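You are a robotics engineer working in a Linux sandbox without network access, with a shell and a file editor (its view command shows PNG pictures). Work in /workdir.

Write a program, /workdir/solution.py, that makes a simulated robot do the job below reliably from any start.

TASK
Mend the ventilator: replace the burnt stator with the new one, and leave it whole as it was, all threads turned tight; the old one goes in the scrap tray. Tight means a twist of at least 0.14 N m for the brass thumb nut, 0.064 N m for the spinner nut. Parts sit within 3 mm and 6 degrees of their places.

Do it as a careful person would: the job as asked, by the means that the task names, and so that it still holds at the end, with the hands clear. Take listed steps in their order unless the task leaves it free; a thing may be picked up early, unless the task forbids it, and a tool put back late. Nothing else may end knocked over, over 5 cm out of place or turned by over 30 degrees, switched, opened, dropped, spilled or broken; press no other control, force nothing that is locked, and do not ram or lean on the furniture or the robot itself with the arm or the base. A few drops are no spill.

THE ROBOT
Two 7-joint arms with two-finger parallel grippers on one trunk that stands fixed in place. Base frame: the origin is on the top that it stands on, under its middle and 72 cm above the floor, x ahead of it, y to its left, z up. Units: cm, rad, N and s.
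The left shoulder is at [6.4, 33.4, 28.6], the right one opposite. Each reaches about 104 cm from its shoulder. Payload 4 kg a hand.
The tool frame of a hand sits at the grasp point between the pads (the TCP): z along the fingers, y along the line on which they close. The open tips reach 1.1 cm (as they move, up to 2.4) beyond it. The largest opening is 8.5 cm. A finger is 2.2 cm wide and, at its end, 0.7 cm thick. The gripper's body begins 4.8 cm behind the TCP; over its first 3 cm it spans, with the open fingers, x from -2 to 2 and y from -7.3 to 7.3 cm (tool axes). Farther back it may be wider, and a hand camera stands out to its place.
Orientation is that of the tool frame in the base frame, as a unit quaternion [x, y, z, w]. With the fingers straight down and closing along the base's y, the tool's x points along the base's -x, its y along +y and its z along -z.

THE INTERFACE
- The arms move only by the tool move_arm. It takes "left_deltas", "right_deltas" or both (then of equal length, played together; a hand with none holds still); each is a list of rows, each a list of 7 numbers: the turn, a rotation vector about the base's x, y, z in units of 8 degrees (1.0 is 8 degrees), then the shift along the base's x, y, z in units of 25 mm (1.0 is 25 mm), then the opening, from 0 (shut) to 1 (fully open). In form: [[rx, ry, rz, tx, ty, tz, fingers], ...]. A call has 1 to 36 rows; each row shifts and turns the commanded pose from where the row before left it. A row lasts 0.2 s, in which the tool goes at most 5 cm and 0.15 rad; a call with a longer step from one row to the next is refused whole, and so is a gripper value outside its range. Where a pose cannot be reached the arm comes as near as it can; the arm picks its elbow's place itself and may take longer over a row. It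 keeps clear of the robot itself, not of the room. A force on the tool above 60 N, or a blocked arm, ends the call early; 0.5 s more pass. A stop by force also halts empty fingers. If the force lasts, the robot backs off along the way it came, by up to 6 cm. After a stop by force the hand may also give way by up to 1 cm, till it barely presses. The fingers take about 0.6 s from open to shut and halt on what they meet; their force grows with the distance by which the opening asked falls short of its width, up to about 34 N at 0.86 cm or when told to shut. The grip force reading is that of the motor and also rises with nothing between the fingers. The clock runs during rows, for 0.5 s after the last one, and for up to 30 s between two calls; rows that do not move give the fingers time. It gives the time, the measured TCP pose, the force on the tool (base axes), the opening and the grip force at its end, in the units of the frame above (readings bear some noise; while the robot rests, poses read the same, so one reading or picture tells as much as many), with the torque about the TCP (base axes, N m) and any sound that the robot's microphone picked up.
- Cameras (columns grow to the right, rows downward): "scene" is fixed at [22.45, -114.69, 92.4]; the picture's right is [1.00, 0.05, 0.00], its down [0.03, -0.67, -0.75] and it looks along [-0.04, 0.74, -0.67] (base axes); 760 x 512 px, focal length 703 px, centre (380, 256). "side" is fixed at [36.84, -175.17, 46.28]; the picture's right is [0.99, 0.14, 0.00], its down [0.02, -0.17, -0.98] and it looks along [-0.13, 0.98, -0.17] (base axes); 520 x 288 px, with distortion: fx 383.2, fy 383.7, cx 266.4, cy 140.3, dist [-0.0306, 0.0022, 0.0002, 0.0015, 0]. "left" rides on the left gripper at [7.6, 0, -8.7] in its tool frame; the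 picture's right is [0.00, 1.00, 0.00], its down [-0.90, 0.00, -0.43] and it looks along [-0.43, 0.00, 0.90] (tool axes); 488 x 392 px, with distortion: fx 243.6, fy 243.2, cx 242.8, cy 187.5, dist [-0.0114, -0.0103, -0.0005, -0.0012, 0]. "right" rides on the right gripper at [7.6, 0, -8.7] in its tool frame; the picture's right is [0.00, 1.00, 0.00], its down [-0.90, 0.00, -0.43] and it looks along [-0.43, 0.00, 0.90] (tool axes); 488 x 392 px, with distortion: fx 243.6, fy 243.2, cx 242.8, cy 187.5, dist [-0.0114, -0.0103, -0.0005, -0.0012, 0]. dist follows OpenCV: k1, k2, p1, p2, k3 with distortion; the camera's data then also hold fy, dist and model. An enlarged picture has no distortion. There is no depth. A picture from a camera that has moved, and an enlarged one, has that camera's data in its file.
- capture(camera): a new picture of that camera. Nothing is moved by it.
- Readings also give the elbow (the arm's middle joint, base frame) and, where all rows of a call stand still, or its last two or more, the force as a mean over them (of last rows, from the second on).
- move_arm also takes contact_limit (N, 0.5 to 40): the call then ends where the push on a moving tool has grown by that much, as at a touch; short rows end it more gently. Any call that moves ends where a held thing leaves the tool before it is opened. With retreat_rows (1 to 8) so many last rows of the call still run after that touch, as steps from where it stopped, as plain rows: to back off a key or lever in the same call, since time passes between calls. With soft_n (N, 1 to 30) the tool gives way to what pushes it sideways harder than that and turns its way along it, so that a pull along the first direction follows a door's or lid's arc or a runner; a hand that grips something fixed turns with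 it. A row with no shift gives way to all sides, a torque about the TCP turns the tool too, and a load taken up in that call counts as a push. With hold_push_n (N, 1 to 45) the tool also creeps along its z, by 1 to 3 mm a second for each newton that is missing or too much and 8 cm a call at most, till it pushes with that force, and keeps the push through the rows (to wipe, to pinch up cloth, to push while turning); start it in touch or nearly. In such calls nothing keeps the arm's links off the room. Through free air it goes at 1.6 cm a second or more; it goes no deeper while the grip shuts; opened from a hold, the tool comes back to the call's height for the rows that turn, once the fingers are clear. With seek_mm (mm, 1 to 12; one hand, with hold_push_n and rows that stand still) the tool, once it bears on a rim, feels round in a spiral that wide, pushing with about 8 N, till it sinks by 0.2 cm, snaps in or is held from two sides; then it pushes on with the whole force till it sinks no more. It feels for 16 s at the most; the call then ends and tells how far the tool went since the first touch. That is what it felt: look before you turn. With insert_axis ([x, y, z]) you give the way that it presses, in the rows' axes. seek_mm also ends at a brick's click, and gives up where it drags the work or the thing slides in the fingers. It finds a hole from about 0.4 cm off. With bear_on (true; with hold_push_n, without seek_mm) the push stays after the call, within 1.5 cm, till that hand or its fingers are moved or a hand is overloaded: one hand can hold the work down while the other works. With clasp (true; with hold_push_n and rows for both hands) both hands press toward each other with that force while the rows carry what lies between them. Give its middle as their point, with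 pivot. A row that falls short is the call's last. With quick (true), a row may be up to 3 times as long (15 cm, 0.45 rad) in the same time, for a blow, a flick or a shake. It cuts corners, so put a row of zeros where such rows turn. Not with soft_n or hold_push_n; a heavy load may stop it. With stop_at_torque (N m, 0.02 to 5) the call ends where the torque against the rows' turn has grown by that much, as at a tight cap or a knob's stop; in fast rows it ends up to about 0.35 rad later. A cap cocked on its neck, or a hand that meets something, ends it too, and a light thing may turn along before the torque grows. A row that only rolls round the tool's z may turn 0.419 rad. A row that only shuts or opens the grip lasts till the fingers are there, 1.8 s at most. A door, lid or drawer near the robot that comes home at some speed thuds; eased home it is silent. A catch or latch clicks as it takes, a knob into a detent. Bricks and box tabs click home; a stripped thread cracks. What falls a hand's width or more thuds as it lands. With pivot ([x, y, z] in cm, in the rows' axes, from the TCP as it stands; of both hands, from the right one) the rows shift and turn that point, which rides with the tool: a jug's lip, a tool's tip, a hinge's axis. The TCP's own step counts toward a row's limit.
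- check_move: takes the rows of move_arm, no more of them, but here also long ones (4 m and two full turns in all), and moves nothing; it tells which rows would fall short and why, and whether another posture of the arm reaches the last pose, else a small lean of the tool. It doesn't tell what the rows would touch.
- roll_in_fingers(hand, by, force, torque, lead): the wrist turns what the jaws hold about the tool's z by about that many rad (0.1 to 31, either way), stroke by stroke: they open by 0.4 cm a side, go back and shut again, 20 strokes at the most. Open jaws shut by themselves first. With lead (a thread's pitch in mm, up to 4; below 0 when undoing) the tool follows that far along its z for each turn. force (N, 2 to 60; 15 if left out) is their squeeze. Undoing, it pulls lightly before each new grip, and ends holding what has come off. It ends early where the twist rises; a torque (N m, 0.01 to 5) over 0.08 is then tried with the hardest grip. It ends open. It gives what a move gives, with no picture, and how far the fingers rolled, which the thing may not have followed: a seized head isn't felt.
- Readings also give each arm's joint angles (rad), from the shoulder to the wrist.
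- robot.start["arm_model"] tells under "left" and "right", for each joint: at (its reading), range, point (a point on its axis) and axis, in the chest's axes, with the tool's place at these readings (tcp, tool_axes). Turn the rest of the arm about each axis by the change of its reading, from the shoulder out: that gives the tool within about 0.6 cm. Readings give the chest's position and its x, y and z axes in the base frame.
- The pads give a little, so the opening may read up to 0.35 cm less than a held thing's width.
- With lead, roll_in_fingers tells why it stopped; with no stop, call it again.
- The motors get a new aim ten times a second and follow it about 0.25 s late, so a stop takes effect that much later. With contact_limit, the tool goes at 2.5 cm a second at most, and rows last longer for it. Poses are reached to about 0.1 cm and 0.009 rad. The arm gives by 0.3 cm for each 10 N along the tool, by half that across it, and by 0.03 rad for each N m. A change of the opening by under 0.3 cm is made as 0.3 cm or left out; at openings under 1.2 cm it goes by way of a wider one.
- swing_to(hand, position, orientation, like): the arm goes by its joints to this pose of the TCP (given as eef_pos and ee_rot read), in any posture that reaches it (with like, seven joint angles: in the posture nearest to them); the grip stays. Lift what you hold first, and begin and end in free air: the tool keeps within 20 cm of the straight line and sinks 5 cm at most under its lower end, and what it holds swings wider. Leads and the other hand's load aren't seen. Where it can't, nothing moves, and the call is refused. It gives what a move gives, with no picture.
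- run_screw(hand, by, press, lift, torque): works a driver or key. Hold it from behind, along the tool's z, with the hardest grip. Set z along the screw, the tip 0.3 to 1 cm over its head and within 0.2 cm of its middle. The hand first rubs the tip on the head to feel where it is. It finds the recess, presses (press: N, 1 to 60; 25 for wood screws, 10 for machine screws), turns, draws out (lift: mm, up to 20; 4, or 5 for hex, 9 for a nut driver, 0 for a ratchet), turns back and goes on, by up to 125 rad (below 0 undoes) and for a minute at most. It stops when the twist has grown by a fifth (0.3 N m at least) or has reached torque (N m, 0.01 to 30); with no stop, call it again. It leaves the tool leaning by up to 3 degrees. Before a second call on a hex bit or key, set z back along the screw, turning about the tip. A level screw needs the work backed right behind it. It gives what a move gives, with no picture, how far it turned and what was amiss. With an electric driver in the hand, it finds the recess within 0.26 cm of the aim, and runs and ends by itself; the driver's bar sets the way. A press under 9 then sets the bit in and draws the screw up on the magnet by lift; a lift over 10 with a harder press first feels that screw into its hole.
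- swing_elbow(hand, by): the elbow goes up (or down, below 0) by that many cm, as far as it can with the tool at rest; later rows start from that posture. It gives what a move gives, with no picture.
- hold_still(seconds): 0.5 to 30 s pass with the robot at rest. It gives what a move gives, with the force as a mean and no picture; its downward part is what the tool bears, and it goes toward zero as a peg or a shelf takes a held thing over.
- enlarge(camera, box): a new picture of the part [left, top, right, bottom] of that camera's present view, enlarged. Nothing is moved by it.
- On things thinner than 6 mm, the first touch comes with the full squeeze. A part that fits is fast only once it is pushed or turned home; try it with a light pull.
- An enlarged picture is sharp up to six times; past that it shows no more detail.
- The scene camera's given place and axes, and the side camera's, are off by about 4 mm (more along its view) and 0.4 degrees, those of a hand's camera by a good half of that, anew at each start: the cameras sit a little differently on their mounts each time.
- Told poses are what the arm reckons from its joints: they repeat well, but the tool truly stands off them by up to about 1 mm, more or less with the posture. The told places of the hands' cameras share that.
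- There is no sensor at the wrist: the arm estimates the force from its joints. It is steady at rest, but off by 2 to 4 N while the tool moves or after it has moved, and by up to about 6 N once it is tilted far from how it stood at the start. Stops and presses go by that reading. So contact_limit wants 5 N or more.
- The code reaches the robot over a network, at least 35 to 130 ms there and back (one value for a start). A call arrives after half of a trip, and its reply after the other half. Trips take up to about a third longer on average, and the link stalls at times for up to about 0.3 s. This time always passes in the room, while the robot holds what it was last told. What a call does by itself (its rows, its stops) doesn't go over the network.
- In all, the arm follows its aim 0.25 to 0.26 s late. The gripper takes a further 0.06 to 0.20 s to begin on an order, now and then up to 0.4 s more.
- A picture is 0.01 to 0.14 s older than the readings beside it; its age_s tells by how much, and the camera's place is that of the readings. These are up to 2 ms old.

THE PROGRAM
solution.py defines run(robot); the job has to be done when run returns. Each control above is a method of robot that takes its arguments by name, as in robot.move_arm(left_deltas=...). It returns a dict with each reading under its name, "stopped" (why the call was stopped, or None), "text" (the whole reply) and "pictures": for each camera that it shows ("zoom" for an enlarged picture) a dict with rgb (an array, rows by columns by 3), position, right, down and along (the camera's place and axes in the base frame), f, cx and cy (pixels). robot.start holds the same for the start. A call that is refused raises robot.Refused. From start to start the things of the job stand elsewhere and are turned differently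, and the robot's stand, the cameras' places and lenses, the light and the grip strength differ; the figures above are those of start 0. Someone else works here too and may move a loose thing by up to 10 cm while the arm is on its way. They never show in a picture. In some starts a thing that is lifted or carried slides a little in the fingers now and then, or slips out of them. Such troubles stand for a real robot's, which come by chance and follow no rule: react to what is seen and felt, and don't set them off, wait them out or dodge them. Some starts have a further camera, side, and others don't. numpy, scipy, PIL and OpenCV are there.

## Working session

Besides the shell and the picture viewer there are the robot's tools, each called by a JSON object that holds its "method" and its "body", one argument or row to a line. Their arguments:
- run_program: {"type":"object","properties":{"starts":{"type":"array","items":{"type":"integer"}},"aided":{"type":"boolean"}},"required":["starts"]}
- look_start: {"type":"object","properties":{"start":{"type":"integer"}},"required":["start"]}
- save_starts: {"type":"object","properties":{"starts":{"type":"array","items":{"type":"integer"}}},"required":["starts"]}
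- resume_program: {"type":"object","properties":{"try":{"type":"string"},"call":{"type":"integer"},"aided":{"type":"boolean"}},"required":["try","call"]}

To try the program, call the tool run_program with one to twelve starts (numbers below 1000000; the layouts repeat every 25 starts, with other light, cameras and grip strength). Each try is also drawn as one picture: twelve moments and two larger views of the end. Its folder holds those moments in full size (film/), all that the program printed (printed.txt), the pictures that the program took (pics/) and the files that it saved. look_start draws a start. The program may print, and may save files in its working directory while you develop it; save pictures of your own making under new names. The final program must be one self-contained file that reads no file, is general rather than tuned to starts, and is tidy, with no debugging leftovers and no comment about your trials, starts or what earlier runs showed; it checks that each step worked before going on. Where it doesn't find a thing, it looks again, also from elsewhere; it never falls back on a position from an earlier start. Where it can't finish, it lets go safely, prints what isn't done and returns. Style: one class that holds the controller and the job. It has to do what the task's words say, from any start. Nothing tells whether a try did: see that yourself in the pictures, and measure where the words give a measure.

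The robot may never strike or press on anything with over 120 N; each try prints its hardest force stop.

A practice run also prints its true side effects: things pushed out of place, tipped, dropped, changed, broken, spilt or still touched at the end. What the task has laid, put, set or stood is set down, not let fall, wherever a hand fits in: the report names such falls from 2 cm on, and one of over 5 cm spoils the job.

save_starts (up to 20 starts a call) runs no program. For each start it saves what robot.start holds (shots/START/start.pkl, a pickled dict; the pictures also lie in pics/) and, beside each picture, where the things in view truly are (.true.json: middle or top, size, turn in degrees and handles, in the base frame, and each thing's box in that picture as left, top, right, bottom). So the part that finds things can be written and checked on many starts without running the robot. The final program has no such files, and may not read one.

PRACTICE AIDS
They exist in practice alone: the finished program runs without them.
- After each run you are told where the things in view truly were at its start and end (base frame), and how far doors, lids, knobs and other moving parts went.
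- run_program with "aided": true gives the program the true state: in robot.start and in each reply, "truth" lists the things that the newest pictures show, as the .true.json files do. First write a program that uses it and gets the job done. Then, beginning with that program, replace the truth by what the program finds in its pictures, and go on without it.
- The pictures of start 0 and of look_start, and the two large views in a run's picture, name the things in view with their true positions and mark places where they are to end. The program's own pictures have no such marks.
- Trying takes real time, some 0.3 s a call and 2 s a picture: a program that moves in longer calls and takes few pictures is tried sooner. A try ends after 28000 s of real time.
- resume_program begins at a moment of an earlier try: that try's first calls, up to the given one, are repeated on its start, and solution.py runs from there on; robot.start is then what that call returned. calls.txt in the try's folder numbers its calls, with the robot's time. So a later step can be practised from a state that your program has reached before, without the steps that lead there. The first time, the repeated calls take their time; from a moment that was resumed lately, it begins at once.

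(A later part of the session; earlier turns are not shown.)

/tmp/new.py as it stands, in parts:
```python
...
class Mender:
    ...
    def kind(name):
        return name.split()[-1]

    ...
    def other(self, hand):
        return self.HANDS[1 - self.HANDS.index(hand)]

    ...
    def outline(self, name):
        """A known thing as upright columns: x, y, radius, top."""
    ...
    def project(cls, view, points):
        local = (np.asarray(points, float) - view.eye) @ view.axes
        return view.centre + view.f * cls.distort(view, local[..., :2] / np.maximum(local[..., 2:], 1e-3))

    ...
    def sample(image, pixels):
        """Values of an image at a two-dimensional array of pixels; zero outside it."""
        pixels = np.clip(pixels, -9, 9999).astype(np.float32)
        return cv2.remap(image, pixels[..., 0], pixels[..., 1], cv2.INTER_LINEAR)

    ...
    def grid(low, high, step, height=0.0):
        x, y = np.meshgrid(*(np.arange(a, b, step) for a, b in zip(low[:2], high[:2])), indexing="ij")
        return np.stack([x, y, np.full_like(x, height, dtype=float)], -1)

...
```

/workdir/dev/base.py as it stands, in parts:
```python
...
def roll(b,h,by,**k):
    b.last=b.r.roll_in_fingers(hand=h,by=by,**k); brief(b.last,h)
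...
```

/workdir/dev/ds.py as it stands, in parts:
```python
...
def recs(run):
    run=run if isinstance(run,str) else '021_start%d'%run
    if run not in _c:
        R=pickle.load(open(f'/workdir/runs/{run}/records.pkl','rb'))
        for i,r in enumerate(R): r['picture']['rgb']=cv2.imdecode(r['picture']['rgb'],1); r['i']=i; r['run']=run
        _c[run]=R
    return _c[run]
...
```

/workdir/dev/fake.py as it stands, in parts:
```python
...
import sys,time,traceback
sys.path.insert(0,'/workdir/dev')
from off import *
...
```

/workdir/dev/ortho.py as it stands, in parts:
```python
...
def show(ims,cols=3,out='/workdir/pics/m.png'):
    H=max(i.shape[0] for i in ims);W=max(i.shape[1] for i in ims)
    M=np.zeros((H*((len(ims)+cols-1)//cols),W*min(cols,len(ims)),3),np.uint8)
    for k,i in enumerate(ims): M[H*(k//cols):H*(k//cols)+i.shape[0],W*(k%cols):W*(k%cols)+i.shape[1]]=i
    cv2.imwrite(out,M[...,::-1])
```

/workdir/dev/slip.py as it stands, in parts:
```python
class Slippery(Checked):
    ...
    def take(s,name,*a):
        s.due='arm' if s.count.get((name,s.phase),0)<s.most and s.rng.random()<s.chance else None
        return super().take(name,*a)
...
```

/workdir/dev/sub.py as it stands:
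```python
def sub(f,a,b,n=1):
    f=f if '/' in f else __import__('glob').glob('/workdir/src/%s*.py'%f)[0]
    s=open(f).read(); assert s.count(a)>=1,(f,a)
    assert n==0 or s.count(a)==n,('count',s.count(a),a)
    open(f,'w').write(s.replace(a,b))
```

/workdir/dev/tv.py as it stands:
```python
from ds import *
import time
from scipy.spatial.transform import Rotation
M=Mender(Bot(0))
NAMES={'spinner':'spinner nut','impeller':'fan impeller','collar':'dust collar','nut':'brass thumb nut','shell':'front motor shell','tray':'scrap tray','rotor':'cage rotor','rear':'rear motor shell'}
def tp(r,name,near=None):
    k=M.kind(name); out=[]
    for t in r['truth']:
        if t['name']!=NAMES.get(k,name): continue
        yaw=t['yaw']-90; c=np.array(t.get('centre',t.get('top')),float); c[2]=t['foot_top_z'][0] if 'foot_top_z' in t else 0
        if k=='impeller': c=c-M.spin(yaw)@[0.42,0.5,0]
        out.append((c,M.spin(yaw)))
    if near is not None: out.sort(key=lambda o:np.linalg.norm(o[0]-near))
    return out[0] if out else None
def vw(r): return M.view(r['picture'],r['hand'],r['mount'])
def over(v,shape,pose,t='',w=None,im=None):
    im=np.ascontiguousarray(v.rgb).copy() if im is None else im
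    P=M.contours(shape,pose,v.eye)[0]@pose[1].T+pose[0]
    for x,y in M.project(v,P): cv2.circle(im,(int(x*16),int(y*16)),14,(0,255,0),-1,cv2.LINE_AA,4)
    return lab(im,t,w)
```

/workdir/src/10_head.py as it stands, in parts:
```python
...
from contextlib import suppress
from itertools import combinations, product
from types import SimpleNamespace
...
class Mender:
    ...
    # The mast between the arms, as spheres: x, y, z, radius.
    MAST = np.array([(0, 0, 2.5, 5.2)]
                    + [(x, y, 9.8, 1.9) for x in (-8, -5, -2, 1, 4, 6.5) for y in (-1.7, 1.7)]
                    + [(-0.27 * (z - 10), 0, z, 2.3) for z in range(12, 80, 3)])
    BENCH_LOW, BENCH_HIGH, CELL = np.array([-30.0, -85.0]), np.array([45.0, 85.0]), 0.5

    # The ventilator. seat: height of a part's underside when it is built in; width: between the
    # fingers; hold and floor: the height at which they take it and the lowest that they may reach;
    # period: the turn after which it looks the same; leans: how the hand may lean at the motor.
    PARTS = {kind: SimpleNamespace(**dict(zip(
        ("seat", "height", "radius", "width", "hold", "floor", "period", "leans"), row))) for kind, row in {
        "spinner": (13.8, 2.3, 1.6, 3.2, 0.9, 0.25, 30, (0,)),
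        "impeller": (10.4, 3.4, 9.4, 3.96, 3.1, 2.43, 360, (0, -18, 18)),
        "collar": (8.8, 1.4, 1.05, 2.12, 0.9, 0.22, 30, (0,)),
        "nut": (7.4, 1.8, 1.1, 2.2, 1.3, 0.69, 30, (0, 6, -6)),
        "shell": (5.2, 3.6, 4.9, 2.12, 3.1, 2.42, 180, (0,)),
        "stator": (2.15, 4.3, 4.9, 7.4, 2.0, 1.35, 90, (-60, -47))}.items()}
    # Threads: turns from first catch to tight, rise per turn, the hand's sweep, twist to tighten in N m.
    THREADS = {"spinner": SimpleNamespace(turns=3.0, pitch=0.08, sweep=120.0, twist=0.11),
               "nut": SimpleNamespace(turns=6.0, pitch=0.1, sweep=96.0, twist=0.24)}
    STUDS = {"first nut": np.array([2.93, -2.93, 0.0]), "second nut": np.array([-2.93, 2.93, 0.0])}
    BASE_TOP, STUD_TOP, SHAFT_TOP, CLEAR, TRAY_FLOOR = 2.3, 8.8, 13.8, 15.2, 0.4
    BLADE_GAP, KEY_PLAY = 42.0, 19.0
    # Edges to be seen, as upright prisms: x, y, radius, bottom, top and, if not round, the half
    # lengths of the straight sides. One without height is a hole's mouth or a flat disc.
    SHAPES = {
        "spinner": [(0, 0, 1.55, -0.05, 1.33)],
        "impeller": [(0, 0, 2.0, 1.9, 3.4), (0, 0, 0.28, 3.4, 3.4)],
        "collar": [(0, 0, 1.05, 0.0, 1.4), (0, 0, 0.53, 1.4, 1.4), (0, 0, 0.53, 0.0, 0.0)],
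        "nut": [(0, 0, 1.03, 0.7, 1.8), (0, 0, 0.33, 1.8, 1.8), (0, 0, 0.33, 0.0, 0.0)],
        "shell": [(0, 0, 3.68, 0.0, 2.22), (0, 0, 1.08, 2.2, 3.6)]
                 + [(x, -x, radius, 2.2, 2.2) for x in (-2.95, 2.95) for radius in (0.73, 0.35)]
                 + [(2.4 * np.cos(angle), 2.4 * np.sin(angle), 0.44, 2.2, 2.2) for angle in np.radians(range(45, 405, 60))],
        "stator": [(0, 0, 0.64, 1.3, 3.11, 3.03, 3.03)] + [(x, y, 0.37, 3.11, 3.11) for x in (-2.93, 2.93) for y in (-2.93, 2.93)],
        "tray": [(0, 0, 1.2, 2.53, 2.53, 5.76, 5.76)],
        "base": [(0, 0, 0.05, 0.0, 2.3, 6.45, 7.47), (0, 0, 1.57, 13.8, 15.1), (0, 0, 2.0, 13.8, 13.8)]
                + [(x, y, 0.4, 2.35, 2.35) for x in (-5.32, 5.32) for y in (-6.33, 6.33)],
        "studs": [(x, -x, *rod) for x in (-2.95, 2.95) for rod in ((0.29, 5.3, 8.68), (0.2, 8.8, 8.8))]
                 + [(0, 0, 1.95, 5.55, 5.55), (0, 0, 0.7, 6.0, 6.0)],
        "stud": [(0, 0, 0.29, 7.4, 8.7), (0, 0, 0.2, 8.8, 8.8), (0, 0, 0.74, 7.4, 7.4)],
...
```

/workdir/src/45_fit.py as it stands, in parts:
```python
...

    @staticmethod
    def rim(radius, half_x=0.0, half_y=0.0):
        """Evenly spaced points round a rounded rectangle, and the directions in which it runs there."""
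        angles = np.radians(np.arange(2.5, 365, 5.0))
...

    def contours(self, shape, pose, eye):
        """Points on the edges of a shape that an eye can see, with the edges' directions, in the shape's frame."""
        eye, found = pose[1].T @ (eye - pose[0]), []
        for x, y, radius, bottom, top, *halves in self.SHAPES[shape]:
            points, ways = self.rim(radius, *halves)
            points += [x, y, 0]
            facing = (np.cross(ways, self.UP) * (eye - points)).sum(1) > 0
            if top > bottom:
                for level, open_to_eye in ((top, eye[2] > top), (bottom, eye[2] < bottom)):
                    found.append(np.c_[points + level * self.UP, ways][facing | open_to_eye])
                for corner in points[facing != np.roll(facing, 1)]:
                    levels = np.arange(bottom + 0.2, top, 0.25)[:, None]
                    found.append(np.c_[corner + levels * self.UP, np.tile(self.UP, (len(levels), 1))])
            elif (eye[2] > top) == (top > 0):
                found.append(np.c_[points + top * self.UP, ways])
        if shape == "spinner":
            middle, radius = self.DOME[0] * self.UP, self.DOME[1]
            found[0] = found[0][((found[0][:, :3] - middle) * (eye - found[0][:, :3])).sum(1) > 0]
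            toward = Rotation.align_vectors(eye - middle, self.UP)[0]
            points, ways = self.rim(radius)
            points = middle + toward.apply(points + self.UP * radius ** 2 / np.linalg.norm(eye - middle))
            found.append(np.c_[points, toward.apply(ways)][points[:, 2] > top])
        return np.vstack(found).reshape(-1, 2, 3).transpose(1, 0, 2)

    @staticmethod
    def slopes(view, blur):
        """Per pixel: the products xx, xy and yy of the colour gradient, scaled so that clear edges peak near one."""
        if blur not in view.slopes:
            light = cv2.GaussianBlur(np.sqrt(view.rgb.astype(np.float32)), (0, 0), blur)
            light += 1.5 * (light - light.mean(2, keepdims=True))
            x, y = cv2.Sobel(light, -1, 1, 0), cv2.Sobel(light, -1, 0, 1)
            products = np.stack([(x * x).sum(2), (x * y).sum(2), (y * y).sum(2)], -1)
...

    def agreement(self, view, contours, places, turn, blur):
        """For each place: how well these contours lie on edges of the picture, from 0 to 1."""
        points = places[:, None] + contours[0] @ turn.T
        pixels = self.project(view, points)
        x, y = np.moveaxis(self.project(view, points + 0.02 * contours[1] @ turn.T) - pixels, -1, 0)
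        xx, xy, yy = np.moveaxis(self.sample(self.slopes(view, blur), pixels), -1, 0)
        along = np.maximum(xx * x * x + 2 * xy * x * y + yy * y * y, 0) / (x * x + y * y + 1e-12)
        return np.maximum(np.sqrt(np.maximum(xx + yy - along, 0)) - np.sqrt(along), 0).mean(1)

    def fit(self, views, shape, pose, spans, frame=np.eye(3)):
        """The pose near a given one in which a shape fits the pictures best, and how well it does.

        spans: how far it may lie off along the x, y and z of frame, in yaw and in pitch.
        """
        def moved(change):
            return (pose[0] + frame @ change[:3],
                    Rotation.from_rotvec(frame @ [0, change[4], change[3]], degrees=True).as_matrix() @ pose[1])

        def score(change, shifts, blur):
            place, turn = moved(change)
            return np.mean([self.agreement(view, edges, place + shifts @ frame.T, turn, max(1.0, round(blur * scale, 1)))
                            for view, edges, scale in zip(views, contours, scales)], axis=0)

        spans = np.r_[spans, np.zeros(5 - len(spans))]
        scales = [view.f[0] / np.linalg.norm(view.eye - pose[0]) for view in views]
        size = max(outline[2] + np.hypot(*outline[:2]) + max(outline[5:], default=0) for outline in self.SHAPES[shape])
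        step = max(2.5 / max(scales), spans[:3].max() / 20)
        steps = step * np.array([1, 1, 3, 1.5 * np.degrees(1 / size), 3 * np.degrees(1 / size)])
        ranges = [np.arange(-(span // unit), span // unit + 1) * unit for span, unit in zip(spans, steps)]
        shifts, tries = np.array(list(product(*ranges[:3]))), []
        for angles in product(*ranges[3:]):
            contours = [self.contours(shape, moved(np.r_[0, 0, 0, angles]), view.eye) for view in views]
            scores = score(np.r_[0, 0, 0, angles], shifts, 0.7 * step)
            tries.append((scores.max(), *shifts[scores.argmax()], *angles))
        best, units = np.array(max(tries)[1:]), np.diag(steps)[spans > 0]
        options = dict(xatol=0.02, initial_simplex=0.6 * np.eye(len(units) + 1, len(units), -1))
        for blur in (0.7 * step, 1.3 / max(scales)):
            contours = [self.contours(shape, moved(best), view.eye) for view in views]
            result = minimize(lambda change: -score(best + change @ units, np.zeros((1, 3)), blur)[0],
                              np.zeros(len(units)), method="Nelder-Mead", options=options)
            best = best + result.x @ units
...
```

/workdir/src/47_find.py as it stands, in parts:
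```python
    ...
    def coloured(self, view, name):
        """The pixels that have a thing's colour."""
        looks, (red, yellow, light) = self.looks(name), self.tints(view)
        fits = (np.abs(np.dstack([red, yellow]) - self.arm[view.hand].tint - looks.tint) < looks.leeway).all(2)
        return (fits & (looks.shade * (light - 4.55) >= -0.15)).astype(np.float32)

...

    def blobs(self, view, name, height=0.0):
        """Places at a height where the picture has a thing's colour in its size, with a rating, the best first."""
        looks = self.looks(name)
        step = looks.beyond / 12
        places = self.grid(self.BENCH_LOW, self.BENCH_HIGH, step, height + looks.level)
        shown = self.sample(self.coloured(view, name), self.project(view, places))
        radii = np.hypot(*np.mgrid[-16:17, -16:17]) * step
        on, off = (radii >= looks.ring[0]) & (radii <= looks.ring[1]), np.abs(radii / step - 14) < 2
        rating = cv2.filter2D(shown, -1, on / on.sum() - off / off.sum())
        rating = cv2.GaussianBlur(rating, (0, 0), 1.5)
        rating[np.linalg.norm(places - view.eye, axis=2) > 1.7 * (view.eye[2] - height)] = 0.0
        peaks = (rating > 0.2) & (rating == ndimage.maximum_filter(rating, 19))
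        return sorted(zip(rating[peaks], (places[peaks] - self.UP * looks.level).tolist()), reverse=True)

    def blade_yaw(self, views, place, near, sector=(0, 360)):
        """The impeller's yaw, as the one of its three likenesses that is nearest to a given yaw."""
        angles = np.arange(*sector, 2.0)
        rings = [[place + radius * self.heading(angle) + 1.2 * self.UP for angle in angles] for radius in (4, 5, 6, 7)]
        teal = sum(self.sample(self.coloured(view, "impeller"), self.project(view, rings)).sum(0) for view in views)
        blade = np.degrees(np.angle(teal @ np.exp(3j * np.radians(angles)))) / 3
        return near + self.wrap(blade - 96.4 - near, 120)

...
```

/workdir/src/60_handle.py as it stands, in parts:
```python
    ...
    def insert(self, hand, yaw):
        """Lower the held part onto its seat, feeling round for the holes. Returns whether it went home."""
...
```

View /workdir/pics/m.png

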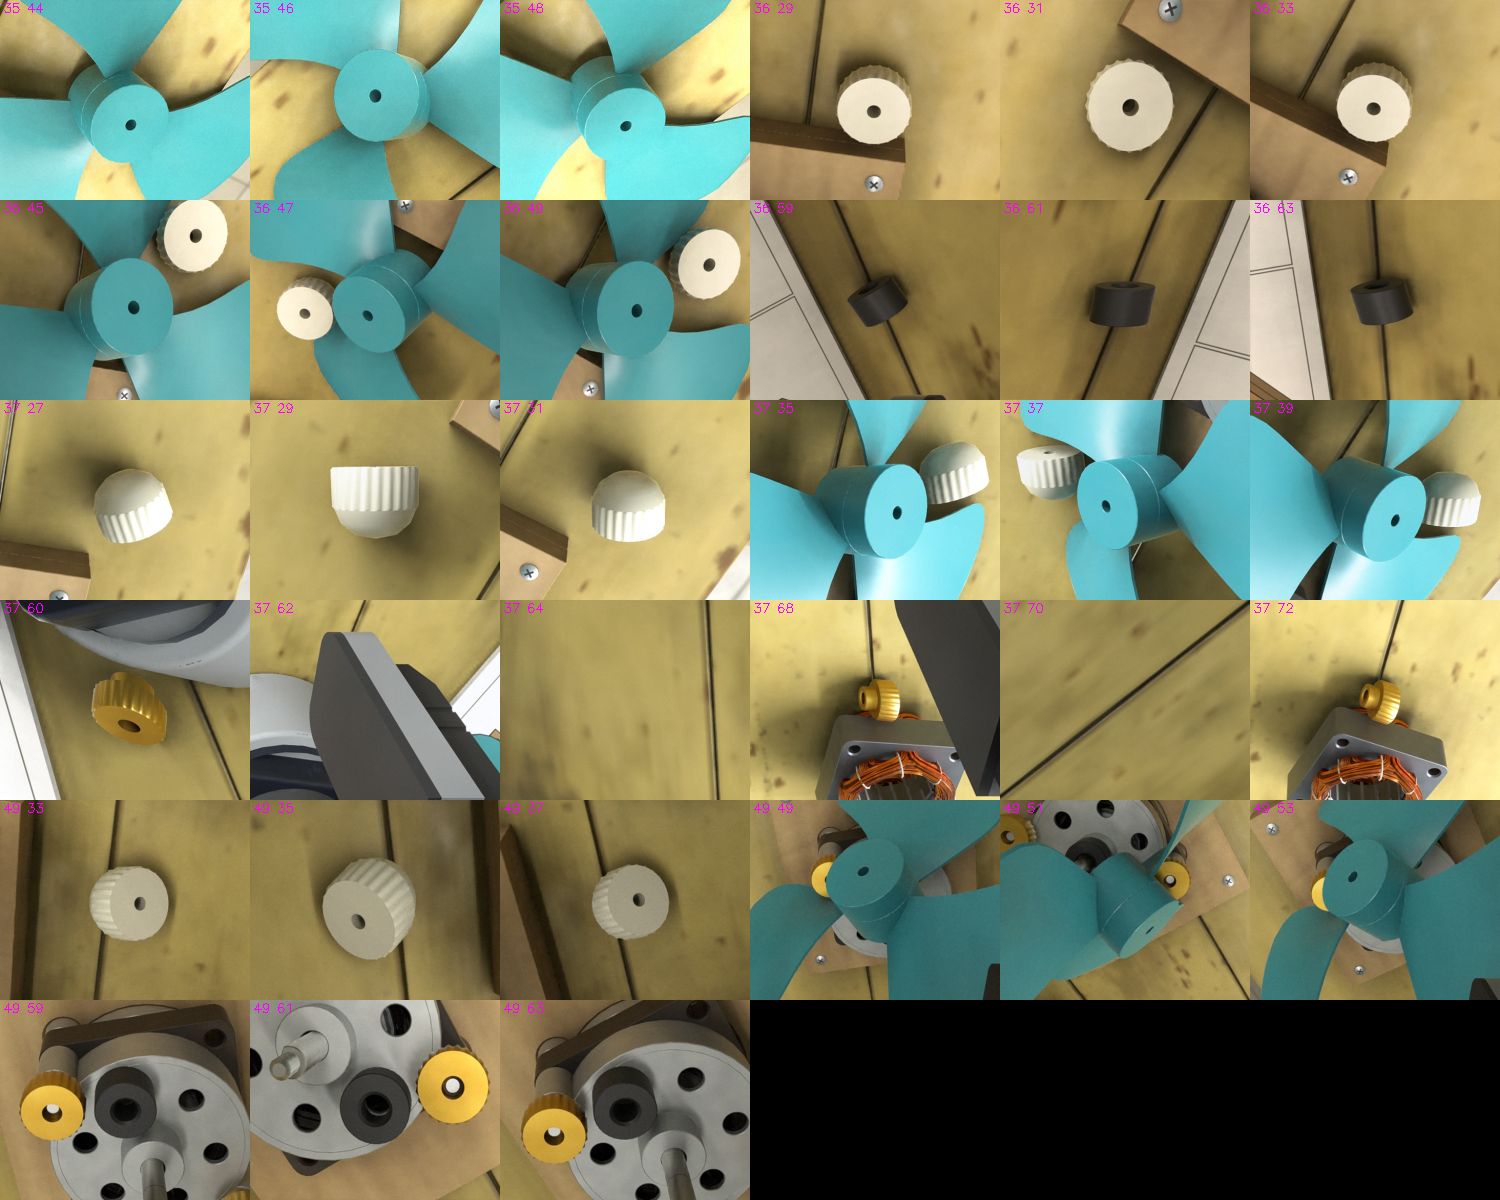

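```bash
cd /workdir/dev; cp -r ../src src_bak3; cat > /tmp/p.py <<'E'
import sys; sys.path.insert(0,'/workdir/dev')
from sub import sub
sub('10','''    # lengths of the straight sides. One without height is a hole's mouth or a flat disc.
''','''    # lengths of the straight sides. One without height is a hole's mouth or a flat disc; it faces
    # up, or down where its bottom is None.
''')
sub('10','''"spinner": [(0, 0, 1.55, -0.05, 1.33)],''','''"spinner": [(0, 0, 1.55, -0.05, 1.33), (0, 0, 0.3, None, 0.0)],''')
sub('10','(0, 0, 0.53, 0.0, 0.0)]','(0, 0, 0.53, None, 0.0)]')
sub('10','''[(0, 0, 1.03, 0.7, 1.8), (0, 0, 0.33, 1.8, 1.8), (0, 0, 0.33, 0.0, 0.0)]''','''[(0, 0, 1.03, 0.7, 1.8), (0, 0, 0.6, 0.0, 0.7), (0, 0, 0.33, 1.8, 1.8), (0, 0, 0.33, None, 0.0)]''')
sub('10','''[(x, -x, radius, 2.2, 2.2) for x in (-2.95, 2.95) for radius in (0.73, 0.35)]''','''[(x, -x, radius, *face) for x in (-2.95, 2.95) for radius in (0.73, 0.35) for face in ((2.2, 2.2), (None, 2.0))]''')
s=open('/workdir/src/45_fit.py').read()
a=s.index('    def contours'); b=s.index('    @staticmethod\n    def slopes')
s=s[:a]+'''    def contours(self, shape, pose, eye):
        """Points on the edges of a shape that an eye can see, with the edges' directions, in the shape's frame."""
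        eye, found, solids = pose[1].T @ (eye - pose[0]), [], []
        for x, y, radius, bottom, top, *halves in self.SHAPES[shape]:
            points, ways = self.rim(radius, *halves)
            points = points + [x, y, 0]
            facing = ways[:, 1] * (eye[0] - points[:, 0]) > ways[:, 0] * (eye[1] - points[:, 1])
            if bottom is not None and top > bottom:
                solids.append(((x, y), halves or 0.0, radius, bottom, top))
                for level, open_to_eye in ((top, eye[2] > top), (bottom, eye[2] < bottom)):
                    found.append(np.hstack([points + level * self.UP, ways])[facing | open_to_eye])
                for corner in points[facing != np.roll(facing, 1)]:
                    found += [[*corner[:2], level, *self.UP] for level in np.arange(bottom + 0.2, top, 0.25)]
            elif (eye[2] > top) == (bottom is not None):
                found.append(np.hstack([points + top * self.UP, ways]))
        if shape == "spinner":
            middle, radius = self.DOME[0] * self.UP, self.DOME[1]
            found[0] = found[0][((found[0][:, :3] - middle) * (eye - found[0][:, :3])).sum(1) > 0]
            toward = Rotation.align_vectors(eye - middle, self.UP)[0].as_matrix()
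            points, ways = self.rim(radius)
            points = middle + (points + self.UP * radius ** 2 / np.linalg.norm(eye - middle)) @ toward.T
            found.append(np.hstack([points, ways @ toward.T])[points[:, 2] > solids[0][-1]])
        found = np.vstack(found)
        rays = found[:, None, :3] + np.arange(0.2, 3.0, 0.3)[:, None] * eye / np.linalg.norm(eye)
        hidden = np.zeros(len(found), bool)
        for centre, halves, radius, bottom, top in solids if len(solids) > 1 else ():
            inside = np.linalg.norm(np.maximum(np.abs(rays[..., :2] - centre) - halves, 0), axis=2) < radius - 0.1
            hidden |= (inside & (rays[..., 2] > bottom + 0.05) & (rays[..., 2] < top - 0.05)).any(1)
        return found[~hidden].reshape(-1, 2, 3).transpose(1, 0, 2)

'''+s[b:]
s=s.replace('''    @staticmethod
    def rim(''','''    @staticmethod
    @cache
    def rim(''')
a=s.index('    def agreement')
s=s[:a]+'''    def agreement(self, view, contours, places, turn, blur):
        """For each place: how well these contours lie on the picture's edges, blurred by so many cm; from 0 to 1."""
        blur *= view.f[0] / np.linalg.norm(view.eye - places.mean(0))
        slopes = self.slopes(view, 1.15 ** max(0, round(np.log(blur) / np.log(1.15))))
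        points = places[:, None] + contours[0] @ turn.T
        pixels, middle = self.project(view, points), points[len(points) // 2]
        x, y = (self.project(view, middle + 0.02 * contours[1] @ turn.T) - pixels[len(points) // 2]).T
        xx, xy, yy = np.moveaxis(self.sample(slopes, pixels), -1, 0)
        along = np.maximum(xx * x * x + 2 * xy * x * y + yy * y * y, 0) / (x * x + y * y + 1e-12)
        return np.maximum(np.sqrt(np.maximum(xx + yy - along, 0)) - np.sqrt(along), 0).mean(1)

    def extent(self, shape):
        """A shape's greatest radius, and the point on its axis about which it is turned while it is fitted."""
        outlines = self.SHAPES[shape]
        radius = max(outline[2] + np.hypot(*outline[:2]) + max(outline[5:], default=0) for outline in outlines)
        return radius, self.UP * np.mean(outlines[0][3:5])

    def scan(self, views, shape, middle, turns, shifts, blur):
        """For each rotation of a shape the best of these shifts of its middle, as (agreement, pose); the best first."""
        tries, pivot = [], self.extent(shape)[1]
        for turn in turns:
            place = middle - turn @ pivot
            scores = np.mean([self.agreement(view, self.contours(shape, (place, turn), view.eye), place + shifts, turn, blur)
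                              for view in views], axis=0)
            tries.append((scores.max(), (place + shifts[scores.argmax()], turn)))
        return sorted(tries, key=lambda item: -item[0])

    def polish(self, views, shape, pose, moves, blurs):
        """The best pose nearby and its agreement; moves: the steps, as shift and rotation vector, that it may take."""
        def moved(change):
            turn = Rotation.from_rotvec(change @ moves[:, 3:]).as_matrix() @ pose[1]
            return pose[0] + change @ moves[:, :3] + (pose[1] - turn) @ pivot, turn

        def misfit(change):
            place, turn = moved(change)
            return -np.mean([self.agreement(view, edges, place[None], turn, blur) for view, edges in zip(views, contours)])

        pivot = self.extent(shape)[1]
        options = dict(xatol=0.02, fatol=1e-3, initial_simplex=0.6 * np.eye(len(moves) + 1, len(moves), -1))
        for blur in blurs:
            contours = [self.contours(shape, pose, view.eye) for view in views]
            result = minimize(misfit, np.zeros(len(moves)), method="Nelder-Mead", options=options)
            pose = moved(result.x)
        return pose, -result.fun

    def fit(self, views, shape, pose, spans, frame=np.eye(3)):
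        """The pose near a given one in which a shape fits the pictures best, and how well it does.

        spans: how far it may lie off along the x, y and z of frame, in yaw and in pitch.
        """
        spans, (radius, pivot) = np.r_[spans, np.zeros(5 - len(spans))], self.extent(shape)
        pixel = min(np.linalg.norm(view.eye - pose[0]) / view.f[0] for view in views)
        step = max(2.5 * pixel, spans[:3].max() / 20)
        steps = step * np.array([1, 1, 3, 1.5 / radius, 3 / radius])
        counts = np.r_[spans[:3], np.radians(spans[3:])] // steps
        ranges = [np.arange(-count, count + 1) * unit for count, unit in zip(counts, steps)]
        turns = [Rotation.from_rotvec(frame @ [0, pitch, yaw]).as_matrix() @ pose[1] for yaw, pitch in product(*ranges[3:])]
        shifts = np.array(list(product(*ranges[:3]))) @ frame.T
        best = self.scan(views, shape, pose[0] + pose[1] @ pivot, turns, shifts, 0.7 * step)[0][1]
        moves = np.kron(np.eye(2), frame.T)[[0, 1, 2, 5, 4]] * steps[:, None]
        return self.polish(views, shape, best, moves[spans > 0], (0.7 * step, 1.3 * pixel))

    def fit_freely(self, views, kind, middle):
        """The pose of a part that lies anyhow with its middle near a point, and how well it fits the pictures."""
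        part, radius = self.PARTS[kind], self.extent(kind)[0]
        step, turns = 0.17 * radius, []
        rolls = np.arange(0, part.period, 15.0) if kind in ("stator", "shell") else [0.0]
        for tilt in np.arange(0, part.tilts + 1, 15.0):
            sides = np.linspace(0, 360, max(1, round(24 * np.sin(np.radians(tilt)))), endpoint=False)
            turns += [Rotation.from_euler("ZYZ", (side, tilt, roll), degrees=True).as_matrix() for side, roll in product(sides, rolls)]
        reach = np.arange(-5, 6) if kind == "impeller" else np.arange(-3, 4)
        shifts = np.array(list(product(reach, reach, 2.5 * np.arange(-3, 4)))) * step
        fits, pixel = [], np.linalg.norm(views[0].eye - middle) / views[0].f[0]
        for _, pose in self.scan(views, kind, middle, turns, shifts, 0.6 * step):
            if all(pose[1][:, 2] @ other[1][:, 2] < 0.9 for other, _ in fits):
                moves = np.kron(np.diag([step, step / radius]), pose[1].T)[:5 if len(rolls) == 1 else 6]
                fits.append(self.polish(views, kind, pose, moves, (0.6 * step, 0.3 * step, 1.3 * pixel)))
                if len(fits) == 6:
                    break
        return max(fits, key=lambda item: item[1])

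'''
open('/workdir/src/45_fit.py','w').write(s)
sub('10','from itertools','from functools import cache\nfrom itertools')
s=open('/workdir/src/10_head.py').read()
a=s.index('    # period: the turn'); b=s.index('    # Threads')
s=s[:a]+'''    # period: the turn after which it looks the same; leans: how the hand may lean at the motor;
    # tilts: the greatest tilt that is looked for after a fall.
    PARTS = {kind: SimpleNamespace(**dict(zip(
        ("seat", "height", "radius", "width", "hold", "floor", "period", "leans", "tilts"), row))) for kind, row in {
        "spinner": (13.8, 2.3, 1.6, 3.2, 0.9, 0.25, 30, (0,), 180),
        "impeller": (10.4, 3.4, 9.4, 3.96, 3.1, 2.43, 360, (0, -18, 18), 90),
        "collar": (8.8, 1.4, 1.05, 2.12, 0.9, 0.22, 30, (0,), 90),
        "nut": (7.4, 1.8, 1.1, 2.2, 1.3, 0.69, 30, (0, 6, -6), 180),
        "shell": (5.2, 3.6, 4.9, 2.12, 3.1, 2.42, 180, (0,), 180),
        "stator": (2.15, 4.3, 4.9, 7.4, 2.0, 1.35, 90, (-60, -47), 90)}.items()}
'''+s[b:]
open('/workdir/src/10_head.py','w').write(s)
E
python3 /tmp/p.py; cat > t16.py <<'E'
"free fits on the recorded falls"
from tv import *
def cases(run):
    R=recs(run); out=[]; cur=[]
    for r in R:
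        if r['fn'] in('wide','fallen'): cur.append(r)
        elif cur and r['fn']!='snap': out.append(cur); cur=[]
    return out+([cur] if cur else [])
def true_of(c):
    name=c[0]['name']; z=[r for r in c if r['fn']=='fallen']; g=z[-1]['guess'][0]
    ts=[t for r in z for t in r['truth'] if t['name']==NAMES.get(M.kind(name),name) and np.linalg.norm(np.array(t['centre'])-g)<0.5]
    return ts[-1] if ts else None
if __name__=='__main__':
    rng=np.random.default_rng(0); ims=[]
    for run in sys.argv[1:]:
        for c in cases('024_start'+run):
            t=true_of(c); name=c[0]['name']; k=M.kind(name)
            if not t or (t['tilt']==0 and k in('shell','stator') and rng.random()<0.6): continue
            z=[r for r in c if r['fn']=='fallen'][-3:]; vs=[vw(r) for r in z]; t0=time.time()
            mid=np.array(t['centre'])+rng.uniform(-1,1,3)*[0.25,0.25,0.8]
            p,a=M.fit_freely(vs,k,mid); cen=p[0]+p[1][:,2]*M.PARTS[k].height/2
            print(run,z[-1]['i'],name,'true',t['centre'],t['tilt'],'fit',(cen-t['centre']).round(2),round(np.degrees(np.arccos(min(1,p[1][2,2])))),'a %.2f'%a,'%.0fs'%(time.time()-t0),flush=True)
            if t['tilt']: ims+=[over(v,k,p,'%s %d'%(run,z[-1]['i']),250) for v in (vs*3)[:3]]
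    show(ims,6,'/workdir/pics/m%s.png'%sys.argv[1])
E
export OMP_NUM_THREADS=1; (python3 t16.py 35 37 > /tmp/a.txt 2>&1 & python3 t16.py 36 49 > /tmp/b.txt 2>&1; wait); cat /tmp/a.txt /tmp/b.txt
```

```text
35 32 spinner true [15.5, -25.9, 1.2] 0 fit [-0.33  0.08 -1.24] 17 a 0.21 2s
35 40 impeller true [19.3, -14.3, 12.1] 0 fit [-0.14 -0.68 -0.05] 0 a 0.57 2s
35 48 impeller true [28.6, -4.1, 2.7] 24 fit [-0.2  -0.58  0.19] 24 a 0.58 2s
35 55 collar true [19.2, -15.0, 9.5] 0 fit [0.05 0.01 0.  ] 1 a 0.62 1s
35 62 collar true [19.2, -15.0, 9.5] 0 fit [-0.01 -0.   -0.01] 1 a 0.55 1s
35 73 first nut true [14.6, -121.8, -70.9] 90 fit [-0.03 -0.97  1.29] 135 a 0.14 2s
37 31 spinner true [26.7, -13.9, 1.6] 90 fit [0.1  0.05 0.48] 29 a 0.41 2s
37 39 impeller true [22.7, -15.7, 4.7] 35 fit [-0.29 -0.39  0.28] 35 a 0.58 3s
37 46 collar true [19.1, -25.0, 9.5] 0 fit [0.09 0.03 0.02] 1 a 0.60 1s
37 53 collar true [19.2, -24.9, 9.5] 0 fit [ 0.04 -0.04 -0.04] 1 a 0.60 1s
37 64 first nut true [-4.8, -4.9, 1.0] 54 fit [ 0.12 -0.21 -0.52] 90 a 0.22 2s
37 72 second nut true [21.1, -49.0, 1.1] 90 fit [0.09 0.09 0.07] 89 a 0.32 2s
37 86 shell true [19.3, -25.0, 7.0] 0 fit [ 0.01  0.03 -1.35] 179 a 0.46 45s
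36 33 spinner true [24.0, -5.3, 1.2] 180 fit [-0.06  0.14 -0.09] 177 a 0.63 2s
36 41 impeller true [19.2, -14.3, 12.1] 0 fit [-0.05 -0.53 -0.09] 2 a 0.46 2s
36 49 impeller true [23.5, -4.1, 4.1] 26 fit [-0.33 -0.48  0.29] 27 a 0.54 3s
36 56 collar true [19.1, -15.0, 9.5] 0 fit [0.02 0.09 0.03] 1 a 0.53 1s
36 63 collar true [-2.2, -21.1, 1.1] 90 fit [ 0.11  0.08 -0.01] 90 a 0.54 1s
36 71 first nut true [9.0, -13.2, 0.9] 0 fit [-0.08  0.18 -0.03] 2 a 0.63 2s
49 29 spinner true [19.2, 24.9, 15.2] 0 fit [0.03 0.01 0.11] 1 a 0.46 2s
49 37 spinner true [8.3, 21.6, 1.4] 132 fit [ 0.08  0.01 -0.02] 130 a 0.55 2s
49 45 impeller true [19.2, 25.6, 12.1] 0 fit [ 0.05 -0.62  0.02] 0 a 0.58 3s
49 53 impeller true [20.1, 22.6, 11.3] 67 fit [-0.17 -0.29 -0.54] 67 a 0.52 3s
49 63 collar true [19.8, 22.6, 8.1] 0 fit [ 0.05 -0.05  0.02] 1 a 0.63 1s
```

```bash
cd /workdir/dev; cat > t17.py <<'E'
from t16 import *
ims=[]
for run,last in (('35',32),('37',31),('37',72),('49',37),('36',63),('36',33)):
    c=[c for c in cases('024_start'+run) if c[-1]['i']==last][0]; t=true_of(c); k=M.kind(c[0]['name'])
    vs=[vw(r) for r in c if r['fn']=='fallen'][-3:]; p,a=M.fit_freely(vs,k,np.array(t['centre']))
    ims+=[over(v,k,p,'%s %d %.2f'%(run,last,a),260) for v in vs]
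show(ims,6)
E
python3 t17.py
```

```text
(no output)
```

View /workdir/pics/m.png

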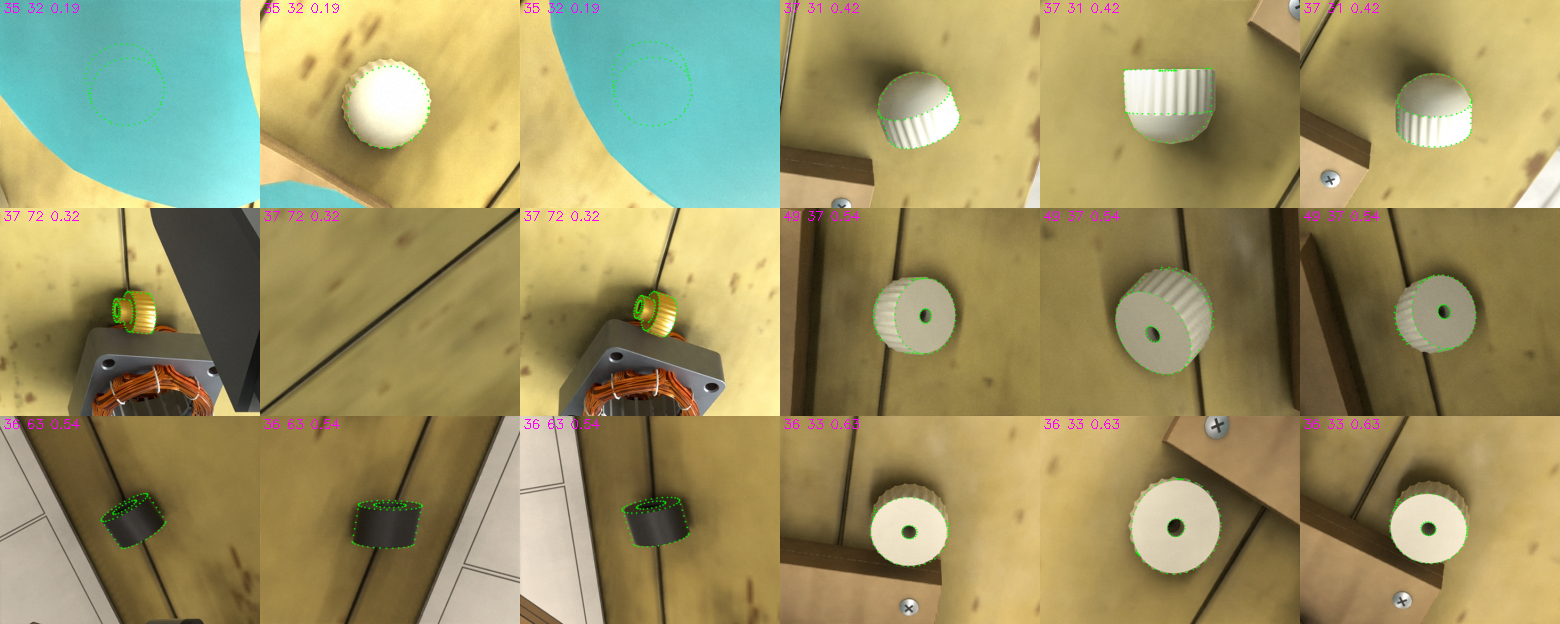

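```bash
cd /workdir/dev; cat > /tmp/p.py <<'E'
import sys; sys.path.insert(0,'/workdir/dev')
from sub import sub
sub('45','''            facing = ways[:, 1] * (eye[0] - points[:, 0]) > ways[:, 0] * (eye[1] - points[:, 1])
''','''            slant = (ways[:, 1] * (eye[0] - points[:, 0]) - ways[:, 0] * (eye[1] - points[:, 1])) / np.linalg.norm(eye)
            facing, knurled = slant > 0, (slant > 0.7) & (shape in self.THREADS and radius > 1.0)
''')
sub('45','points[facing != np.roll(facing, 1)]','points[knurled | (facing != np.roll(facing, 1))]')
sub('45','''    def extent(self, shape):
        """A shape's greatest radius, and the point on its axis about which it is turned while it is fitted."""
        outlines = self.SHAPES[shape]
        radius = max(outline[2] + np.hypot(*outline[:2]) + max(outline[5:], default=0) for outline in outlines)
        return radius, self.UP * np.mean(outlines[0][3:5])

    def scan(self, views, shape, middle, turns, shifts, blur):
        """For each rotation of a shape the best of these shifts of its middle, as (agreement, pose); the best first."""
        tries, pivot = [], self.extent(shape)[1]
        for turn in turns:
            place = middle - turn @ pivot
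            scores = np.mean([self.agreement(view, self.contours(shape, (place, turn), view.eye), place + shifts, turn, blur)
                              for view in views], axis=0)
            tries.append((scores.max(), (place + shifts[scores.argmax()], turn)))
        return sorted(tries, key=lambda item: -item[0])
''','''    def extent(self, shape):
        """A shape's greatest radius, and the point on its axis about which it is turned while it is fitted."""
        radius = max(edge[2] + np.hypot(*edge[:2]) + max(edge[5:], default=0) for edge in self.SHAPES[shape])
        return radius, self.UP * (self.PARTS[shape].height / 2 if shape in self.PARTS else 0.0)

    def scan(self, views, shape, middle, turns, shifts, blur):
        """For each rotation of a shape the pose with the best of these shifts of its middle; the best first."""
        tries, pivot = [], self.extent(shape)[1]
        for turn in turns:
            place = middle - turn @ pivot
            contours = [self.contours(shape, (place, turn), view.eye) for view in views]
            scores = np.mean([self.agreement(view, edges, place + shifts, turn, blur) for view, edges in zip(views, contours)], axis=0)
            tries.append((self.merit(scores.max(), contours), (place + shifts[scores.argmax()], turn)))
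        return [pose for _, pose in sorted(tries, key=lambda item: -item[0])]

    @staticmethod
    def merit(agreement, contours):
        """Of two poses that agree equally well, the one that explains more edges is the likelier."""
        return (agreement - 0.15) * np.sqrt(sum(edges.shape[1] for edges in contours))
''')
sub('45','0.7 * step)[0][1]','0.7 * step)[0]')
sub('45','for _, pose in self.scan','for pose in self.scan')
sub('45','''        return max(fits, key=lambda item: item[1])''','''        return max(fits, key=lambda fit: self.merit(fit[1], [self.contours(kind, fit[0], view.eye) for view in views]))''')
s=open('/workdir/src/47_find.py').read()
a=s.index('    def blobs'); b=s.index('    def blade_yaw')
s=s[:a]+'''    def blobs(self, views, name, heights):
        """Places at these heights where the pictures have a thing's colour in its size, with a rating, the best first."""
        looks = self.looks(name)
        step, shown = looks.beyond / 12, [self.coloured(view, name) for view in views]
        radii = np.hypot(*np.mgrid[-16:17, -16:17]) * step
        on, off = (radii >= looks.ring[0]) & (radii <= looks.ring[1]), np.abs(radii / step - 14) < 2
        eye = np.mean([view.eye for view in views], axis=0)
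        low, high = np.maximum(self.BENCH_LOW, eye[:2] - 1.4 * eye[2]), np.minimum(self.BENCH_HIGH, eye[:2] + 1.4 * eye[2])
        levels, ratings = [self.grid(low, high, step, height) for height in heights], []
        for places in levels:
            seen = np.mean([self.sample(mask, self.project(view, places)) for view, mask in zip(views, shown)], axis=0)
            rating = cv2.GaussianBlur(cv2.filter2D(seen.astype(np.float32), -1, on / on.sum() - off / off.sum()), (0, 0), 1.5)
            ratings.append(rating * (np.linalg.norm(places - eye, axis=2) < 1.7 * (eye[2] - places[..., 2])))
        level, rating = np.argmax(ratings, axis=0), np.max(ratings, axis=0)
        peaks = np.argwhere((rating > 0.2) & (rating == ndimage.maximum_filter(rating, 19)))
        return sorted(((rating[i, j], levels[level[i, j]][i, j].tolist()) for i, j in peaks), reverse=True)

'''+s[b:]
open('/workdir/src/47_find.py','w').write(s)
E
python3 /tmp/p.py; cat > t18.py <<'E'
from t16 import *
for run in sys.argv[1:]:
    for c in cases('024_start'+run):
        t=true_of(c); name=c[0]['name']; k=M.kind(name)
        if not t or t['centre'][2]<0: continue
        w=[r for r in c if r['fn']=='wide'][-3:]; M.arm[w[0]['hand']].tint=w[0]['tint']; t0=time.time()
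        b=M.blobs([vw(r) for r in w],name,np.arange(0.8,17,1.2))
        d=[np.array(p)-t['centre'] for _,p in b]; i=int(np.argmin([np.linalg.norm(e[:2]) for e in d])) if b else None
        print(run,c[-1]['i'],name,t['centre'],t['tilt'],'n',len(b),b and ('rank',i,round(float(b[i][0]),2),d[i].round(1).tolist(),[(round(float(r),2),np.round(p).tolist()) for r,p in b[:i][:2]]),'%.0fs'%(time.time()-t0),flush=True)
E
export OMP_NUM_THREADS=1; (python3 t18.py 35 37 > /tmp/a.txt 2>&1 & python3 t18.py 36 49 > /tmp/b.txt 2>&1; wait); cat /tmp/a.txt /tmp/b.txt; (python3 t16.py 35 37 > /tmp/a.txt 2>&1 & python3 t16.py 36 49 > /tmp/b.txt 2>&1; wait); cat /tmp/a.txt /tmp/b.txt | grep -v "collar.* 0 fit\|impeller"
```

```text
35 32 spinner [15.5, -25.9, 1.2] 0 n 40 ('rank', 15, 0.3, [-0.1, -0.1, -0.4], [(0.5, [9.0, -35.0, 1.0]), (0.39, [34.0, -28.0, 1.0])]) 1s
35 40 impeller [19.3, -14.3, 12.1] 0 n 1 ('rank', 0, 0.58, [-0.6, -1.1, -1.7], []) 0s
35 48 impeller [28.6, -4.1, 2.7] 24 n 1 ('rank', 0, 0.59, [-1.7, -1.4, -0.7], []) 0s
35 55 collar [19.2, -15.0, 9.5] 0 n 19 ('rank', 0, 0.6, [-0.1, 0.1, -0.3], []) 1s
35 62 collar [19.2, -15.0, 9.5] 0 n 17 ('rank', 0, 0.59, [-0.1, -0.1, -1.5], []) 1s
37 31 spinner [26.7, -13.9, 1.6] 90 n 39 ('rank', 0, 0.86, [0.4, -0.1, 0.4], []) 1s
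37 39 impeller [22.7, -15.7, 4.7] 35 n 1 ('rank', 0, 0.62, [-0.6, -1.7, -3.9], []) 0s
37 46 collar [19.1, -25.0, 9.5] 0 n 28 ('rank', 0, 0.61, [-0.0, -0.2, -0.3], []) 1s
37 53 collar [19.2, -24.9, 9.5] 0 n 31 ('rank', 0, 0.68, [-0.1, -0.1, -0.3], []) 1s
37 64 first nut [-4.8, -4.9, 1.0] 54 n 2 ('rank', 1, 0.32, [-0.2, -0.2, -0.2], [(0.81, [16.0, -22.0, 9.0])]) 1s
37 72 second nut [21.1, -49.0, 1.1] 90 n 5 ('rank', 2, 0.6, [0.1, -0.2, -0.3], [(0.62, [-5.0, -5.0, 1.0]), (0.6, [21.0, -48.0, 2.0])]) 1s
37 79 shell [19.3, -25.0, 7.0] 0 n 7 ('rank', 0, 0.83, [0.1, -0.2, -1.4], []) 0s
37 86 shell [19.3, -25.0, 7.0] 0 n 7 ('rank', 0, 0.81, [0.1, -0.1, -1.4], []) 0s
37 113 burnt stator [19.2, -25.0, 4.3] 0 n 3 ('rank', 0, 0.83, [0.0, 0.2, 0.1], []) 0s
37 122 burnt stator [19.2, -24.9, 4.3] 0 n 4 ('rank', 0, 0.83, [0.3, -0.1, 0.1], []) 0s
37 131 burnt stator [19.3, -25.0, 4.3] 0 n 3 ('rank', 0, 0.83, [-0.0, 0.0, 0.1], []) 0s
36 33 spinner [24.0, -5.3, 1.2] 180 n 33 ('rank', 0, 0.92, [-0.2, 0.0, 0.8], []) 1s
36 41 impeller [19.2, -14.3, 12.1] 0 n 1 ('rank', 0, 0.6, [-0.2, -0.5, -1.7], []) 0s
36 49 impeller [23.5, -4.1, 4.1] 26 n 1 ('rank', 0, 0.61, [-1.7, -1.6, -2.1], []) 0s
36 56 collar [19.1, -15.0, 9.5] 0 n 19 ('rank', 0, 0.72, [-0.0, 0.1, -0.3], []) 1s
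36 63 collar [-2.2, -21.1, 1.1] 90 n 32 ('rank', 0, 0.59, [-0.1, -0.1, -0.3], []) 1s
36 71 first nut [9.0, -13.2, 0.9] 0 n 2 ('rank', 0, 0.66, [-0.2, 0.3, -0.1], []) 1s
49 29 spinner [19.2, 24.9, 15.2] 0 n 38 ('rank', 0, 0.89, [-0.1, -0.1, 0.0], []) 1s
49 37 spinner [8.3, 21.6, 1.4] 132 n 45 ('rank', 0, 0.95, [-0.2, -0.2, 0.6], []) 1s
49 45 impeller [19.2, 25.6, 12.1] 0 n 1 ('rank', 0, 0.6, [-0.0, -0.7, -1.7], []) 0s
49 53 impeller [20.1, 22.6, 11.3] 67 n 1 ('rank', 0, 0.52, [-3.7, 3.4, -3.3], []) 0s
49 63 collar [19.8, 22.6, 8.1] 0 n 52 ('rank', 1, 0.71, [0.0, 0.2, -0.1], [(0.71, [8.0, 13.0, 3.0])]) 1s
35 32 spinner true [15.5, -25.9, 1.2] 0 fit [-0.18 -0.   -0.89] 22 a 0.19 2s
35 73 first nut true [14.6, -121.8, -70.9] 90 fit [-0.03 -0.95  1.33] 133 a 0.15 2s
37 31 spinner true [26.7, -13.9, 1.6] 90 fit [0.14 0.03 0.39] 29 a 0.38 2s
37 64 first nut true [-4.8, -4.9, 1.0] 54 fit [ 0.1  -0.01  0.08] 55 a 0.19 2s
37 72 second nut true [21.1, -49.0, 1.1] 90 fit [0.07 0.15 0.11] 89 a 0.29 2s
37 86 shell true [19.3, -25.0, 7.0] 0 fit [ 0.02  0.04 -0.02] 0 a 0.57 45s
36 33 spinner true [24.0, -5.3, 1.2] 180 fit [-0.04  0.12 -0.1 ] 177 a 0.63 2s
36 63 collar true [-2.2, -21.1, 1.1] 90 fit [ 0.11  0.08 -0.01] 90 a 0.54 1s
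36 71 first nut true [9.0, -13.2, 0.9] 0 fit [-0.07  0.18 -0.03] 1 a 0.64 2s
49 29 spinner true [19.2, 24.9, 15.2] 0 fit [0.02 0.02 0.11] 1 a 0.46 2s
49 37 spinner true [8.3, 21.6, 1.4] 132 fit [ 0.08  0.01 -0.02] 130 a 0.55 2s
```

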